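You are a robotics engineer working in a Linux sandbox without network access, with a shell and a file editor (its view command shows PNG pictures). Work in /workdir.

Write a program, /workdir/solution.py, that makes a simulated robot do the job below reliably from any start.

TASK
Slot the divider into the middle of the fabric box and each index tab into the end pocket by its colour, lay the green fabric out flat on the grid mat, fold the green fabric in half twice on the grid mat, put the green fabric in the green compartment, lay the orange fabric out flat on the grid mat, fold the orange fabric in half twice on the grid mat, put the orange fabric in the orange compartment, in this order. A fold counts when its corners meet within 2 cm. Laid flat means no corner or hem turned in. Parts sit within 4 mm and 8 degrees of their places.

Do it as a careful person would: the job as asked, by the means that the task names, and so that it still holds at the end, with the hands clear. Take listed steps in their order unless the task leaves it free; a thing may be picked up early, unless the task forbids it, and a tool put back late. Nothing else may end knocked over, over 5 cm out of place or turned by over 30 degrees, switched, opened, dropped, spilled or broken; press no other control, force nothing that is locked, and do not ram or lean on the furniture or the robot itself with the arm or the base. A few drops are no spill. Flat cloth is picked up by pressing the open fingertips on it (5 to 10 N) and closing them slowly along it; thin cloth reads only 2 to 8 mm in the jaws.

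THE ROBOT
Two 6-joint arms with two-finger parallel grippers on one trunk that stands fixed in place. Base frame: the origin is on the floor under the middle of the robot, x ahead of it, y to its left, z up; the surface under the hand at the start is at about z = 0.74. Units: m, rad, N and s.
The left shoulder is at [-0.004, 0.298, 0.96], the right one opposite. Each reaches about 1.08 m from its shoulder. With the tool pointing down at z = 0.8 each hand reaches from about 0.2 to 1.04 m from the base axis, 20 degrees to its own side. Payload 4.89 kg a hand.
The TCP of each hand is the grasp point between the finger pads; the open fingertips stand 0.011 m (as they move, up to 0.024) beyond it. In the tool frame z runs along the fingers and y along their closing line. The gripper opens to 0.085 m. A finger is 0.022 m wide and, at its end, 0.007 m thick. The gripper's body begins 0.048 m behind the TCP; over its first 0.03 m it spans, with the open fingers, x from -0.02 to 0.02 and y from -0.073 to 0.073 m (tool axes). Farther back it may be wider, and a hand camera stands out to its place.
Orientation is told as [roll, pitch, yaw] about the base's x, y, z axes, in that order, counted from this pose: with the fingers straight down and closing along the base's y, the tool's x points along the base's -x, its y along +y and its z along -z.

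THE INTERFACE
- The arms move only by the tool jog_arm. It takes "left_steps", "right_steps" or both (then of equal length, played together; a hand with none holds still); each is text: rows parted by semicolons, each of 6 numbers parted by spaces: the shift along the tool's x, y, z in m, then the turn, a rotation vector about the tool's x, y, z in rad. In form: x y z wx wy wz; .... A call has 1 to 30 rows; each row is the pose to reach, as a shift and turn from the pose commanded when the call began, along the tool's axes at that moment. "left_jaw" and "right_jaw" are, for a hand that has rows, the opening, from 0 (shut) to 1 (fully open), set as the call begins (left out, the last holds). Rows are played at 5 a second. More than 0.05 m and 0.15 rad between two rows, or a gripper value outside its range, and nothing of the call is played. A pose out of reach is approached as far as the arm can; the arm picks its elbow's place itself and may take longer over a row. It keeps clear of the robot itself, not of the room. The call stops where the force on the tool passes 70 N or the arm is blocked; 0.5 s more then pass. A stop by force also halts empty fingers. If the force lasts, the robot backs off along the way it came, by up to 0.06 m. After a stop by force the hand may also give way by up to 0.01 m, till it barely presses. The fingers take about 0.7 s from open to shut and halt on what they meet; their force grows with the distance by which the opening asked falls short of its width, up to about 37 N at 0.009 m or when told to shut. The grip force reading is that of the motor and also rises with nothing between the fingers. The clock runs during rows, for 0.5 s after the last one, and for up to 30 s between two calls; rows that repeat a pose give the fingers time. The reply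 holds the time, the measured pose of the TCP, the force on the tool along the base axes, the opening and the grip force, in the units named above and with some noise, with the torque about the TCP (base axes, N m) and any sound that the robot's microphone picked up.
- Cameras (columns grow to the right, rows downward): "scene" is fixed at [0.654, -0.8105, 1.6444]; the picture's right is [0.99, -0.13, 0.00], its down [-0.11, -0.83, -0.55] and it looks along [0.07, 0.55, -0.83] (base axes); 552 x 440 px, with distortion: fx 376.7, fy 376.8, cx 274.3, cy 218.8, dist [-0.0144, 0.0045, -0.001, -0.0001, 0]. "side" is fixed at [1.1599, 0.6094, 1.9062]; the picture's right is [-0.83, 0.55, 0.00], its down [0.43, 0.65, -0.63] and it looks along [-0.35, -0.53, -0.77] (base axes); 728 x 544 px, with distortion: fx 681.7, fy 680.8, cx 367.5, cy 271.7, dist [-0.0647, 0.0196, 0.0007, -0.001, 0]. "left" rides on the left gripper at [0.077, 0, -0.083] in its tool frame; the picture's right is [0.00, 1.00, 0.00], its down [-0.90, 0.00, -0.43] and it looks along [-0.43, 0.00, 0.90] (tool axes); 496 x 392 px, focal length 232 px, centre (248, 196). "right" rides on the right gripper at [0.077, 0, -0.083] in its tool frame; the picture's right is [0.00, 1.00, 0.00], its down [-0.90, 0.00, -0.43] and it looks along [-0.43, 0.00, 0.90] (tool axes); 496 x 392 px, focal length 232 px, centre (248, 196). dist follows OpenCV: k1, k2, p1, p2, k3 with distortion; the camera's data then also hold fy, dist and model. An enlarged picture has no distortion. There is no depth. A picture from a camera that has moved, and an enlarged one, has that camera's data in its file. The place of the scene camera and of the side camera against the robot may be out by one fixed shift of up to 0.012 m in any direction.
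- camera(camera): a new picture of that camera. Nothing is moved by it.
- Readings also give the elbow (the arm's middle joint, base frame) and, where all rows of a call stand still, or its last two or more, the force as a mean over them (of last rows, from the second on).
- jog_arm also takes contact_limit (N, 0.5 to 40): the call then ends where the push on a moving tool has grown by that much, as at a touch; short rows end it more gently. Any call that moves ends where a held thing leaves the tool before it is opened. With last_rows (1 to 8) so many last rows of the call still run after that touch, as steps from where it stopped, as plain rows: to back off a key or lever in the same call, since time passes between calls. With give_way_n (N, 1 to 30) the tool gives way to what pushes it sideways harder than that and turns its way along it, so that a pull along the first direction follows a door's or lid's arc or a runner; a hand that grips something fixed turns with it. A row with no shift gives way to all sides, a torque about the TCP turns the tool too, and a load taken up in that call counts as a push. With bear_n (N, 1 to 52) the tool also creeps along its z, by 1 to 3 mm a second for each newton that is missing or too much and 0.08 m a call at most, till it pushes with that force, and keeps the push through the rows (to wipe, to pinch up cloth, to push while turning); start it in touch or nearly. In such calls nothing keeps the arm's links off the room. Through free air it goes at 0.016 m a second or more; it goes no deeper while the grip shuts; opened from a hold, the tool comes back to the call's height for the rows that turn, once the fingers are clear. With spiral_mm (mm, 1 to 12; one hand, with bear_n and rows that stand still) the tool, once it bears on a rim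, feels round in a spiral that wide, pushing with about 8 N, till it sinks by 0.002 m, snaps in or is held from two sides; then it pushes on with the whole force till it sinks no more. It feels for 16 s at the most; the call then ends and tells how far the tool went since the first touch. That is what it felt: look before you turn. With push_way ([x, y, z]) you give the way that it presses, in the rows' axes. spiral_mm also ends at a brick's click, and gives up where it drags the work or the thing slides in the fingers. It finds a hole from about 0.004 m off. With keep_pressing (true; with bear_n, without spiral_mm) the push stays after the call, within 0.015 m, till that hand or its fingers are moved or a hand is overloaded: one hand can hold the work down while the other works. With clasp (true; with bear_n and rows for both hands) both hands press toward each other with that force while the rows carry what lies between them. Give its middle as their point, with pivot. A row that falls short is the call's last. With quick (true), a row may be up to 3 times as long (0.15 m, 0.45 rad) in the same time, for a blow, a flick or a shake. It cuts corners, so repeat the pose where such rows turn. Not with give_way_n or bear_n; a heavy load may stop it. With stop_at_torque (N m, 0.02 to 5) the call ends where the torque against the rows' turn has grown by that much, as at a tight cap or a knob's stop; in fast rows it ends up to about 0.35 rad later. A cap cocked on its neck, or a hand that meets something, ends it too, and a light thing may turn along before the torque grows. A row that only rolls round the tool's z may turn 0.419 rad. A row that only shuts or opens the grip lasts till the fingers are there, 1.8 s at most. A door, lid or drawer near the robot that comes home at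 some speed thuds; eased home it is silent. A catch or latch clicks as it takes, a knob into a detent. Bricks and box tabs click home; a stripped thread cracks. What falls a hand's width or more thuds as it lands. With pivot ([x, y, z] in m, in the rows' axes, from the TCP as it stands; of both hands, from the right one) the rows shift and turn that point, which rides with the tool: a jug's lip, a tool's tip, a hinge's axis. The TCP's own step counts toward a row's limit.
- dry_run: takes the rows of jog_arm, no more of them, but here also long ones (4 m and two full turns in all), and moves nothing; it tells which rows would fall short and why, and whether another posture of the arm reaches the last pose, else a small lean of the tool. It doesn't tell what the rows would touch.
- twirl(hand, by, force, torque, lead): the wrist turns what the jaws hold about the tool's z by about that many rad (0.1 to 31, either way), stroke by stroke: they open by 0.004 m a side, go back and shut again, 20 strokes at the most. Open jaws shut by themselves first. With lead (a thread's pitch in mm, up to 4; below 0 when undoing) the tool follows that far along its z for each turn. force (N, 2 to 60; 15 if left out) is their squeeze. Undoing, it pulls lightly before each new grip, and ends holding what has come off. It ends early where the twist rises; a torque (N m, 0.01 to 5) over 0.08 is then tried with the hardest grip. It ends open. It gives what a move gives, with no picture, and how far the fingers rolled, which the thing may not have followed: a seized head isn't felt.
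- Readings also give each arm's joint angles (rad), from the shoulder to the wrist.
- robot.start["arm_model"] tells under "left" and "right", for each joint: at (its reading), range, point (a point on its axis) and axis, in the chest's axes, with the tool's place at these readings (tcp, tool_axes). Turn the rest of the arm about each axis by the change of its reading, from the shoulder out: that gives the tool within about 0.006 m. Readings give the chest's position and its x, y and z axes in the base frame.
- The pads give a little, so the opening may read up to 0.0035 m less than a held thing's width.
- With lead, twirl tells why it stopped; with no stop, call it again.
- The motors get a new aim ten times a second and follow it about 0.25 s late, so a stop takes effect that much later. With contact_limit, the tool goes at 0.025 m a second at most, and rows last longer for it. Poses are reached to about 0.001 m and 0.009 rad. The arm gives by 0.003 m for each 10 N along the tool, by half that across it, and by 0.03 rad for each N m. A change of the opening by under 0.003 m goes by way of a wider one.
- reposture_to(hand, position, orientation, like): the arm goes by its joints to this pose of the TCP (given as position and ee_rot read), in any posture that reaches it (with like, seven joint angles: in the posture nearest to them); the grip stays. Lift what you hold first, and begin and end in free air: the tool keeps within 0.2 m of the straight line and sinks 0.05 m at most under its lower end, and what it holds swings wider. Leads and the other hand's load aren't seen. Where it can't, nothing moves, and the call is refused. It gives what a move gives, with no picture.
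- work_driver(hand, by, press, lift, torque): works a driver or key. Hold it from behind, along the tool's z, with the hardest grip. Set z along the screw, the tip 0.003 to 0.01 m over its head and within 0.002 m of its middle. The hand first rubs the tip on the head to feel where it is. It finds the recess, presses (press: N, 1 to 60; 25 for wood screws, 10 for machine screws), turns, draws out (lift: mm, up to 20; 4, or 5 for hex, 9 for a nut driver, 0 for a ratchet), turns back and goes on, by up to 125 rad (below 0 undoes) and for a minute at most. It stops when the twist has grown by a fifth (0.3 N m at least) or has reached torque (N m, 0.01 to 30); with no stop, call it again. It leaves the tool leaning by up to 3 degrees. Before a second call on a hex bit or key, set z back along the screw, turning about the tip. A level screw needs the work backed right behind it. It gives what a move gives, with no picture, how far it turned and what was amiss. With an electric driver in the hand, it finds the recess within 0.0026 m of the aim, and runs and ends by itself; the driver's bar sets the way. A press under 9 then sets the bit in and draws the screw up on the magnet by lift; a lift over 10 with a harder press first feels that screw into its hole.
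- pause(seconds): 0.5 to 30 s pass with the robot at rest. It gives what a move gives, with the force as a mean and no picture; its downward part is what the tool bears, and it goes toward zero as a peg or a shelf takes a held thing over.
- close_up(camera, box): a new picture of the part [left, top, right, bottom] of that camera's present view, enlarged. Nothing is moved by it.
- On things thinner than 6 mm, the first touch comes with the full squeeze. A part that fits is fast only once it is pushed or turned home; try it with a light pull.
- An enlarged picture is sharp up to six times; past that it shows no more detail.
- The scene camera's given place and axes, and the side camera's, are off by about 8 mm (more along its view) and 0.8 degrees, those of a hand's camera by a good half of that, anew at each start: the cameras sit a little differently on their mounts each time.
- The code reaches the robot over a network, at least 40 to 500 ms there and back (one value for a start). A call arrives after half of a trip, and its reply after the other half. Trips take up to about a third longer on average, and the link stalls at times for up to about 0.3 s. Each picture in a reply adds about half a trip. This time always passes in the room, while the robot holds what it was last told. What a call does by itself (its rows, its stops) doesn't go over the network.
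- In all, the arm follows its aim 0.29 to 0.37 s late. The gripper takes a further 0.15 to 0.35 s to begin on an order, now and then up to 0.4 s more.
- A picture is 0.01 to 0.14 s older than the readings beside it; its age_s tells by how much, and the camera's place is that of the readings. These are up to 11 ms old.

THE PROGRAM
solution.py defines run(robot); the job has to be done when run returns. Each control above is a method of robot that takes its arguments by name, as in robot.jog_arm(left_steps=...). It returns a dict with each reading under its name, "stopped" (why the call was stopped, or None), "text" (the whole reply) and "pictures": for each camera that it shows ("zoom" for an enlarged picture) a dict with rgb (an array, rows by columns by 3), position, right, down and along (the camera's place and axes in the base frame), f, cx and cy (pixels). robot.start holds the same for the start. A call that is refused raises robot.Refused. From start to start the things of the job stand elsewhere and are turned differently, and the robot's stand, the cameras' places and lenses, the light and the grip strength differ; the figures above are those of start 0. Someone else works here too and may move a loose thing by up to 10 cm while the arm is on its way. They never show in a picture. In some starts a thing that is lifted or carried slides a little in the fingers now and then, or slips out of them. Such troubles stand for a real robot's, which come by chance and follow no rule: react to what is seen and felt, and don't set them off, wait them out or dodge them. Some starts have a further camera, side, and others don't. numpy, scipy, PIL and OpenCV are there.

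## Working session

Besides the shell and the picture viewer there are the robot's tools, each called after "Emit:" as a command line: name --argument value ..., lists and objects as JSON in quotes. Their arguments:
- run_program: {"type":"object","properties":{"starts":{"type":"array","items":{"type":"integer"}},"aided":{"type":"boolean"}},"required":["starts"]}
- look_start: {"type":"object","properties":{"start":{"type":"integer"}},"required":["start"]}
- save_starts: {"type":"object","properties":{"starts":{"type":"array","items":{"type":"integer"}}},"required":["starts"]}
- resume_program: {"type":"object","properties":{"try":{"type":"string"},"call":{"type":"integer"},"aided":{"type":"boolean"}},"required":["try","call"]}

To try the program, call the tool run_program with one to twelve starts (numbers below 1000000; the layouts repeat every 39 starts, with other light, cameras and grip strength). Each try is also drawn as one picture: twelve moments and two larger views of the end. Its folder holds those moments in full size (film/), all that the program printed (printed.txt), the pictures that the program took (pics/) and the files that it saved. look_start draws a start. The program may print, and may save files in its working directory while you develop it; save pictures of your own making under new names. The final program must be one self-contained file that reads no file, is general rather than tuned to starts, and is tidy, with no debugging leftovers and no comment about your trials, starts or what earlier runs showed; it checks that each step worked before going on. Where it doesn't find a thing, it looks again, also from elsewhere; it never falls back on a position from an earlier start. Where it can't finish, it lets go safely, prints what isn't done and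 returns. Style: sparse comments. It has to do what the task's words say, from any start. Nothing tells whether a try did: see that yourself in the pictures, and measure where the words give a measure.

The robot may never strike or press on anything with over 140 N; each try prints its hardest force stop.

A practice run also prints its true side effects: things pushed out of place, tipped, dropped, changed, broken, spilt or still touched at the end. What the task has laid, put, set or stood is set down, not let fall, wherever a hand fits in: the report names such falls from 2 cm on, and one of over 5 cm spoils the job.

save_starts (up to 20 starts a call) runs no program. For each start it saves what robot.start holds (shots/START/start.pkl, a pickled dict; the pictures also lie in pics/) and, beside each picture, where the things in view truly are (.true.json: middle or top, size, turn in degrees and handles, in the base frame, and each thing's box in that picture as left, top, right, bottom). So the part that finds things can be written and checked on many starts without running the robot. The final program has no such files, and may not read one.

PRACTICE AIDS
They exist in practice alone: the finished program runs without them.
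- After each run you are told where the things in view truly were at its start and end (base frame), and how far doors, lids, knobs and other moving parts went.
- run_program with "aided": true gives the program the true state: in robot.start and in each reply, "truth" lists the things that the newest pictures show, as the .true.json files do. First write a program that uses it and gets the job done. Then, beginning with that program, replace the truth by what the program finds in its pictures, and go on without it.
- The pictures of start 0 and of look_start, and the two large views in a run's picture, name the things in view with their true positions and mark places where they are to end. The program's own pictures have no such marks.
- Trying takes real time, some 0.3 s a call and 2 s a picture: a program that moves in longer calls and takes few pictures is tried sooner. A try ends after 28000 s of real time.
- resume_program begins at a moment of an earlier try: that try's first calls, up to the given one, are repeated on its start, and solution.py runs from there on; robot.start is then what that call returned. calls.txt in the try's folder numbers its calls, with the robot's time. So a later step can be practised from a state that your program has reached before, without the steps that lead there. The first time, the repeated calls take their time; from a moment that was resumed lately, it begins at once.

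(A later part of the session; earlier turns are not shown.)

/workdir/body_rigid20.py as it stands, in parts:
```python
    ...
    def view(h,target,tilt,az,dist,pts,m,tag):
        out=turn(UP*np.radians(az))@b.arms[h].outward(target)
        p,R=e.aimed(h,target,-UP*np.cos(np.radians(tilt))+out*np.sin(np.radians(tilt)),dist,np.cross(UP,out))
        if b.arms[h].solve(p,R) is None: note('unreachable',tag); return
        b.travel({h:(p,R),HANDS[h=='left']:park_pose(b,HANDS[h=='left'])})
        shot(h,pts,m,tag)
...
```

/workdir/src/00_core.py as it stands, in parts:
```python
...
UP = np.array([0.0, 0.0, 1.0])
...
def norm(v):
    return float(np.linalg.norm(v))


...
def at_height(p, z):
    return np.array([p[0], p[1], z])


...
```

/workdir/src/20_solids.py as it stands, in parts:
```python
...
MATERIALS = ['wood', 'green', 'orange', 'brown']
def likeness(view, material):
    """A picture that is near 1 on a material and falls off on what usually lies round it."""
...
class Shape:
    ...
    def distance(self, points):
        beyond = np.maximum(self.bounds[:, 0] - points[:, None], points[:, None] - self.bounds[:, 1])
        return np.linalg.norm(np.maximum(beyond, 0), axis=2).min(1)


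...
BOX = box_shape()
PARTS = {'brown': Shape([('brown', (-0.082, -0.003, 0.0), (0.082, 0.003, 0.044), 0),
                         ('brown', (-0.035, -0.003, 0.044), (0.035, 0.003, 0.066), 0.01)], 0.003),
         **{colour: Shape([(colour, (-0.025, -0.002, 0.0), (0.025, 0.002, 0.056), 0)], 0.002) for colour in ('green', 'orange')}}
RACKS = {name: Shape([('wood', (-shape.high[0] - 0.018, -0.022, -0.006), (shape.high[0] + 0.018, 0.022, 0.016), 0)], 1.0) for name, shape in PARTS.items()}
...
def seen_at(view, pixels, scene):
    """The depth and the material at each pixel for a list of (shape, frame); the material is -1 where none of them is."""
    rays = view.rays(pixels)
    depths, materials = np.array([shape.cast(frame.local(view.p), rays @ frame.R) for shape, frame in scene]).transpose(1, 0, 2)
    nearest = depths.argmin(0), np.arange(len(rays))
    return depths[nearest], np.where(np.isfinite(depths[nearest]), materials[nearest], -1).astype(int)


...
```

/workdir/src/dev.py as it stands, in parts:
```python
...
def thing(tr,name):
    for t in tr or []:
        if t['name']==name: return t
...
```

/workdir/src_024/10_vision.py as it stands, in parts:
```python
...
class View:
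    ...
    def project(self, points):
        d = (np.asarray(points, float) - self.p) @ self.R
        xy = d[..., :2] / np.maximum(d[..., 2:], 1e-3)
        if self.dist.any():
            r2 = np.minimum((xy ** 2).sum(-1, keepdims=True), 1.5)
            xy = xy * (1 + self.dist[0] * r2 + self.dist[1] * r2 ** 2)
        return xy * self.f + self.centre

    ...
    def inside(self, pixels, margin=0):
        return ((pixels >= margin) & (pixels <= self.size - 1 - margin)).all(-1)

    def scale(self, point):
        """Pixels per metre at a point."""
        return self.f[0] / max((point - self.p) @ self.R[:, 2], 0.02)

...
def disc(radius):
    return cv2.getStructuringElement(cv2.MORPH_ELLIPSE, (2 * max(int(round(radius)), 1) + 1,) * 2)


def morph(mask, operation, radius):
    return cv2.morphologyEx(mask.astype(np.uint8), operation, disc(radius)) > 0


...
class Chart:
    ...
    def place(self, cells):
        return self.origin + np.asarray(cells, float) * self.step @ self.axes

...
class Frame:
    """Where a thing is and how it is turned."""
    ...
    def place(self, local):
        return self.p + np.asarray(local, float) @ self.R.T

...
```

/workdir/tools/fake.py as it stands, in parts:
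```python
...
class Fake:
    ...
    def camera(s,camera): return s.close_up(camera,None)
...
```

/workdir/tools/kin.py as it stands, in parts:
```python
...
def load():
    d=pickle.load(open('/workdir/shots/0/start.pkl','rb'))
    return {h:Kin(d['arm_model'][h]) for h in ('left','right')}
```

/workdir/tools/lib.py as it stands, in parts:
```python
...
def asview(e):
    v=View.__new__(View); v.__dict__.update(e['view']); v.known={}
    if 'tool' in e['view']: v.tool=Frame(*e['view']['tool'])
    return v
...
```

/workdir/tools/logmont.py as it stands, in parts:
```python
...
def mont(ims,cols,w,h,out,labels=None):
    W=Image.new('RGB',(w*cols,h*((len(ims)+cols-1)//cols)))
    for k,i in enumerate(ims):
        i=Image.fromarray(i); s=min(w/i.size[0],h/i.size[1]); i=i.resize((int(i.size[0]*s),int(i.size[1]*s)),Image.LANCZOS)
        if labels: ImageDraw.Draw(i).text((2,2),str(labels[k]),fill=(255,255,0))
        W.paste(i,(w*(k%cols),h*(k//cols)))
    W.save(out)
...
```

View /workdir/view/a.png

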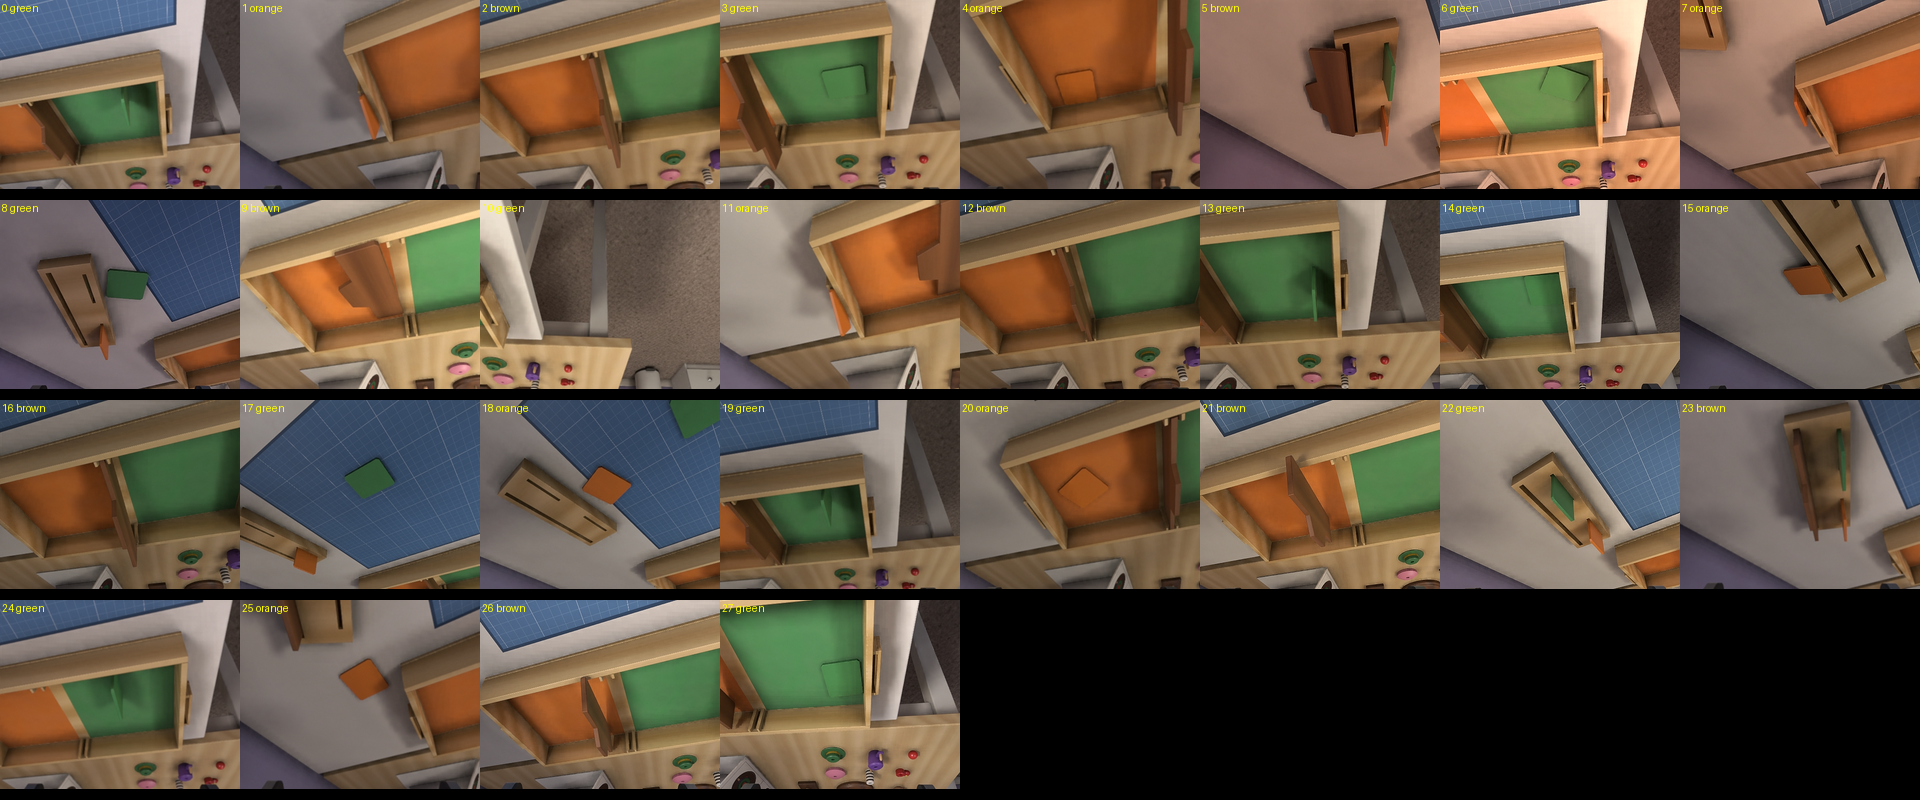

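```bash
cd /workdir && sed -n 1,25p src/10_vision.py | head -0; grep -n "class Frame" -A48 src/*.py | cut -d- -f3- | head -70; cat > src/22_loose.py <<'E'


class Evidence:
    """What a view shows of a loose part, coarsely and finely: its colour and the edges that nothing known explains."""
    BLURS = (4.0, 2.0, 0.7)

    def __init__(self, view, name, scene, near):
        self.view, size, mm = view, tuple(view.size), view.scale(near) / 1000
        pixels = np.stack(np.meshgrid(*(np.arange(0.5, n, 2) for n in size)), -1)
        depth, material = (cv2.resize(np.float32(layer).reshape(pixels.shape[:2]), size, interpolation=cv2.INTER_NEAREST)
                           for layer in seen_at(view, pixels.reshape(-1, 2), scene))
        self.depth = depth + 0.003
        alike = morph(material == MATERIALS.index(name.replace('brown', 'orange')), cv2.MORPH_DILATE, 1.5 * mm)
        colour = np.minimum(likeness(view, name) / 0.8, 1)
        self.colour, self.fresh = np.where(alike, 0.7, 1.0) * colour, ~alike * colour
        unknown = cv2.morphologyEx(material, cv2.MORPH_GRADIENT, disc(1.5 * mm)) == 0
        log = np.log(view.rgb.astype(np.float32) + 12)
        log = cv2.GaussianBlur(log, (0, 0), max(0.6 * mm, 0.9)) - cv2.GaussianBlur(log, (0, 0), 2.5 * mm)
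        across, down = (cv2.Sobel(log, -1, *order) * mm / 8 for order in ((1, 0), (0, 1)))
        slopes = np.array([np.linalg.norm(across * np.sin(a) - down * np.cos(a), axis=2) for a in np.arange(8) * np.pi / 8])
        edges = np.tanh(np.maximum(slopes - 0.6 * slopes.max(0) - 0.004, 0) / 0.02) * unknown
        self.levels = []
        for blur in self.BLURS:
            soft = lambda image: cv2.GaussianBlur(np.float32(image), (0, 0), 0.6 * blur * mm)
            rims = [soft(cv2.dilate(np.float32(layer), disc(0.7 * blur * mm))) for layer in edges]
            self.levels.append((soft(self.colour - 1.5 * edges.max(0)), soft(self.fresh), np.array(rims)))

    def read(self, points):
        """The pixel of each point, its row and column, and whether it is in sight."""
        pixels = self.view.project(points)
        columns, rows = np.moveaxis(np.clip(np.round(pixels), 0, self.view.size - 1).astype(int), -1, 0)
        return pixels, (rows, columns), self.view.inside(pixels) & (np.linalg.norm(points - self.view.p, axis=-1) < self.depth[rows, columns])

    def rate(self, outline, p, R, level):
        """How well each pose's face and rim are borne out, and how squarely it faces the camera."""
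        face, fresh, rims = self.levels[level]
        facing = ((self.view.p - p) * R[..., 1]).sum(1) / np.linalg.norm(self.view.p - p, axis=1)
        placed = lambda points, side=0: (p + side * np.sign(facing)[:, None] * outline.half * R[..., 1])[:, None] + points @ R.transpose(0, 2, 1)
        _, at, seen = self.read(placed(outline.face, 1))
        score = (face[at] * seen).mean(1)
        _, at, seen = self.read(placed(outline.ring))
        score -= 0.6 * (fresh[at] * seen).mean(1)
        pixels, at, seen = self.read(placed(outline.rim, 1))
        along = self.view.project(placed(outline.rim + 0.001 * outline.along, 1)) - pixels
        way = np.round(np.arctan2(along[..., 1], along[..., 0]) * 8 / np.pi).astype(int) % 8
        return score + (rims[(way,) + at] * seen).mean(1), np.abs(facing) + 0.15


class Outline:
    """Points on a part's face, on its rim and round it, about its middle."""

    def __init__(self, shape):
        self.half = shape.high[1]
        near = np.abs(shape.points[:, 1] - self.half) < 1e-6
        points, along = shape.points[near] * [1, 0, 1], shape.tangents[near]
        out = np.cross(along, [0, 1, 0]) * 0.006
        gaps = np.array([shape.distance(points + k * out) for k in (1, -1)])
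        keep = np.flatnonzero(gaps.max(0) > 0.001)[::3]
        self.rim, self.along = points[keep] - shape.middle, along[keep]
        self.ring = self.rim + 1.2 * (out * np.sign(gaps[0] - gaps[1])[:, None])[keep]
        grid = np.array(list(itertools.product(*(np.arange(a + 0.005, b, 0.0095) for a, b in zip(shape.low * [1, 0, 1] - [0, 0.005, 0], shape.high)))))
        self.face = grid[shape.distance(grid + 0.004 * UP) == 0] - shape.middle


def search(views, name, scene, near, half, chance):
    """A loose part's likeliest frame in any stance near a point of the table, and how well the views bear it out."""
    shape, outline = PARTS[name], Outline(PARTS[name])
    evidence = [Evidence(view, name, scene, near) for view in views]
    lowest = lambda R: ((shape.corners - shape.middle) @ R[:, 2].T).min(0)

    def rate(p, R, level):
        scores, weights = np.moveaxis([e.rate(outline, p, R, level) for e in evidence], 1, 0)
        return np.average(scores, axis=0, weights=weights) - 50 * np.maximum(near[2] - 0.001 - p[:, 2] - lowest(R), 0)

    places = near + chance.uniform([-half, -half, 0], [half, half, 0.07], (60000, 3))
    sights = [(e, e.read(places)) for e in evidence]
    worth = np.prod([np.where(seen, e.levels[0][0][at] + e.levels[0][1][at], 0.3).clip(0.01) for e, (_, at, seen) in sights], axis=0) ** 2
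    count = 12000
    p = places[chance.choice(len(places), count, p=worth / worth.sum())]
    tilts = np.where(chance.random((count, 2)) < 0.75, chance.integers(0, 4, (count, 2)), chance.uniform(0, 4, (count, 2))) * np.pi / 2
    R = Rotation.from_euler('yxz', np.column_stack([tilts, chance.uniform(0, 2 * np.pi, count)])).as_matrix()
    rests = chance.random(count) < 0.8
    p[rests, 2] = near[2] + chance.choice([0.0, 0.006], rests.sum()) - lowest(R[rests])
    for level, count, step in ((0, 250, 0.005), (1, 80, 0.002), (2, 25, 0.0008)):
        scores = rate(p, R, level)
        best = np.argsort(-scores)[:count]
        p, R, scores = p[best], R[best], scores[best]
        for _ in range(70):
            moves = chance.normal(0, step, (count, 6)) * (chance.random((count, 6)) < [0.6, 0.6, 0.25, 0.25, 0.25, 0.5])
            q, Q = p + moves[:, :3], Rotation.from_rotvec(moves[:, 3:] / 0.04).as_matrix() @ R
            q[:, 2] += lowest(R) - lowest(Q)
            trial = rate(q, Q, level)
            better = trial > scores
            p[better], R[better], scores[better] = q[better], Q[better], trial[better]
    best = scores.argmax()
    return Frame(p[best] - R[best] @ shape.middle, R[best]), scores[best]
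E
cat > tools/t_search.py <<'E'
from fits import *
import time,drops
from multiprocessing import Pool
NM=drops.NM
def allcases():
    out=[]
    for d in sorted(glob.glob('/workdir/runs/023_start*'),key=lambda d:int(d.split('start')[1])):
        lg=pickle.load(open(d+'/log.pkl','rb'))
        for name in NM:
            es=[e for e in lg if e['tag']=='dropped' and e['name']==name]
            if not es: continue
            e=es[0]; t=[thing(x['truth'],NM[name]) for x in es]; t=next((x for x in t if x),None)
            scene=[(BOX,Frame(*e['box']))]+[(PARTS[k],Frame(*v)) for k,v in e['parts'].items()]+[(RACKS[k],Frame(*v)) for k,v in e['racks'].items()]
            out.append((d.split('start')[1],name,[asview(x) for x in es],scene,at_height(e['near'],.7395),t))
    return out
def draw(v,name,F,near):
    im=v.rgb.copy(); im=np.clip(im*(200/np.percentile(im,95)),0,255).astype(np.uint8)
    for x,y in v.project(F.place(PARTS[name].points[::2])): cv2.circle(im,(int(round(x)),int(round(y))),1,(0,255,255),-1)
    c=v.project(near+.02*UP); return cv2.getRectSubPix(im,(340,300),tuple(map(float,np.clip(c,(170,150),v.size-(170,150)))))
C=allcases()
def one(i):
    s,name,views,scene,near,t=C[i]; t0=time.process_time()
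    F,score=search(views,name,scene,near+[.02,-.03,0],.13,np.random.default_rng(SEED))
    e=1000*(F.place(PARTS[name].middle)-t['centre']) if t else np.zeros(3)
    return F.pose,score,'%d %s %s err %s tilt %.0f/%s score %.2f %.1fs'%(i,s,name,e.round(),np.degrees(np.arccos(abs(F.R[2,2]))),t and t['tilt'],score,time.process_time()-t0)
if __name__=='__main__':
    SEED=int(os.environ.get('SEED',0)); I=[int(a) for a in sys.argv[1:]] or range(len(C)); ims=[];L=[]
    cv2.setNumThreads(1)
    for i,(po,sc,txt) in zip(I,Pool(2).map(one,I)):
        print(txt); s,name,views,scene,near,t=C[i]
        for v in (views if len(I)<13 else views[-1:]): ims.append(draw(v,name,Frame(*po),near)); L.append('%d %.2f'%(i,sc))
    mont(ims,6,320,280,'../view/a.png',L)
E
cd tools; export OMP_NUM_THREADS=1 OPENBLAS_NUM_THREADS=1; time python3 t_search.py
```

```text
src/10_vision.py:162:class Frame:
    """Where a thing is and how it is turned."""

    def __init__(self, p, R):
        self.p, self.R = np.array(p, float), np.array(R, float)

    @classmethod
    def flat(cls, p, angle):
        return cls(p, turn(angle * UP))

    def place(self, local):
        return self.p + np.asarray(local, float) @ self.R.T

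    def local(self, points):
        return (np.asarray(points, float) - self.p) @ self.R

    def nudged(self, change):
        """Shifted and turned along its own axes."""
        return Frame(self.place(change[:3]), self.R @ turn(change[3:]))

    def holding(self, inner):
        return Frame(self.place(inner.p), self.R @ inner.R)

    def relative(self, other):
        return Frame(self.local(other.p), self.R.T @ other.R)

    def inverse(self):
        return Frame(-self.p @ self.R, self.R.T)

    @property
    def pose(self):
        return self.p, self.R


# ---------------------------------------------------------------- cameras and the mat

MAT = np.array([0.32, 0.35])
TABLE_GUESS = 0.74
WHITE = 150


def mat_blue(view):
    red, blue, bright = view.tones()
    return (blue - red > 0.25) & (blue > 0.08) & (bright > 35)


def spot_mat(views):
    """The grid mat's rough place, from the view that shows most of it."""
    chart = Chart(np.array([0.8, 0.0, TABLE_GUESS]), (0.55, 1.0), 0.004)
0 0 green err [31. 12. -8.] tilt 66/0 score 1.02 6.7s
1 0 orange err [-2. -2.  9.] tilt 62/57 score 1.09 7.5s
2 1 brown err [ 69. -56. -33.] tilt 90/17 score 0.91 9.1s
3 1 green err [-1. -0. -0.] tilt 87/90 score 1.27 6.6s
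4 1 orange err [-0.  3. -1.] tilt 87/90 score 1.41 6.3s
5 2 brown err [-1. -2. -0.] tilt 69/112 score 1.54 10.4s
6 2 green err [-1. -3.  3.] tilt 85/90 score 1.30 5.7s
7 2 orange err [-34. 106. -24.] tilt 89/0 score 1.05 6.3s
8 3 green err [ 0.  1. -1.] tilt 89/90 score 1.78 6.8s
9 3 orange err [3. 3. 1.] tilt 85/0 score 1.73 3.9s
10 4 brown err [-0. -4. -0.] tilt 88/91 score 1.36 11.0s
11 4 green err [148. -71. 808.] tilt 86/90 score 0.84 6.2s
12 4 orange err [10.  2. -6.] tilt 40/47 score 1.17 6.7s
13 5 brown err [34. -7.  6.] tilt 88/0 score 0.88 10.6s
14 5 green err [  1. -60.  16.] tilt 72/90 score 1.19 4.4s
15 5 orange err [-29.  78. -20.] tilt 89/90 score 0.98 6.1s
16 6 green err [ -8. -29.  39.] tilt 89/90 score 1.14 5.7s
17 6 orange err [-2.  2. -1.] tilt 67/113 score 1.81 6.1s
18 7 brown err [ 62. -51. -22.] tilt 82/16 score 0.91 9.6s
19 7 green err [-2. -1. -1.] tilt 89/90 score 1.83 5.7s
20 7 orange err [-2.  1.  1.] tilt 90/90 score 1.88 5.3s
21 9 green err [ 5.  2. -3.] tilt 89/0 score 1.15 6.4s
22 9 orange err [ 3. -0. -3.] tilt 88/90 score 1.52 6.2s
23 10 brown err [ 87.   9. -49.] tilt 76/19 score 0.92 9.2s
24 10 green err [2. 1. 9.] tilt 11/0 score 1.48 5.9s
25 10 orange err [ 1. -1. -0.] tilt 90/90 score 1.82 4.1s
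26 11 brown err [-3. -1. 11.] tilt 8/0 score 1.28 10.4s
27 11 green err [-13.  -5.   7.] tilt 14/90 score 1.19 6.8s
28 11 orange err [-3. -1. -1.] tilt 90/90 score 1.73 6.1s
29 14 brown err [ 55.  -7. -38.] tilt 90/17 score 0.96 10.6s
30 14 green err [-18. -89.  48.] tilt 90/90 score 1.22 4.5s
31 14 orange err [ 0.  2. -3.] tilt 90/90 score 1.83 6.1s
real	2m1.047s
user	3m42.779s
sys	0m5.556s
```

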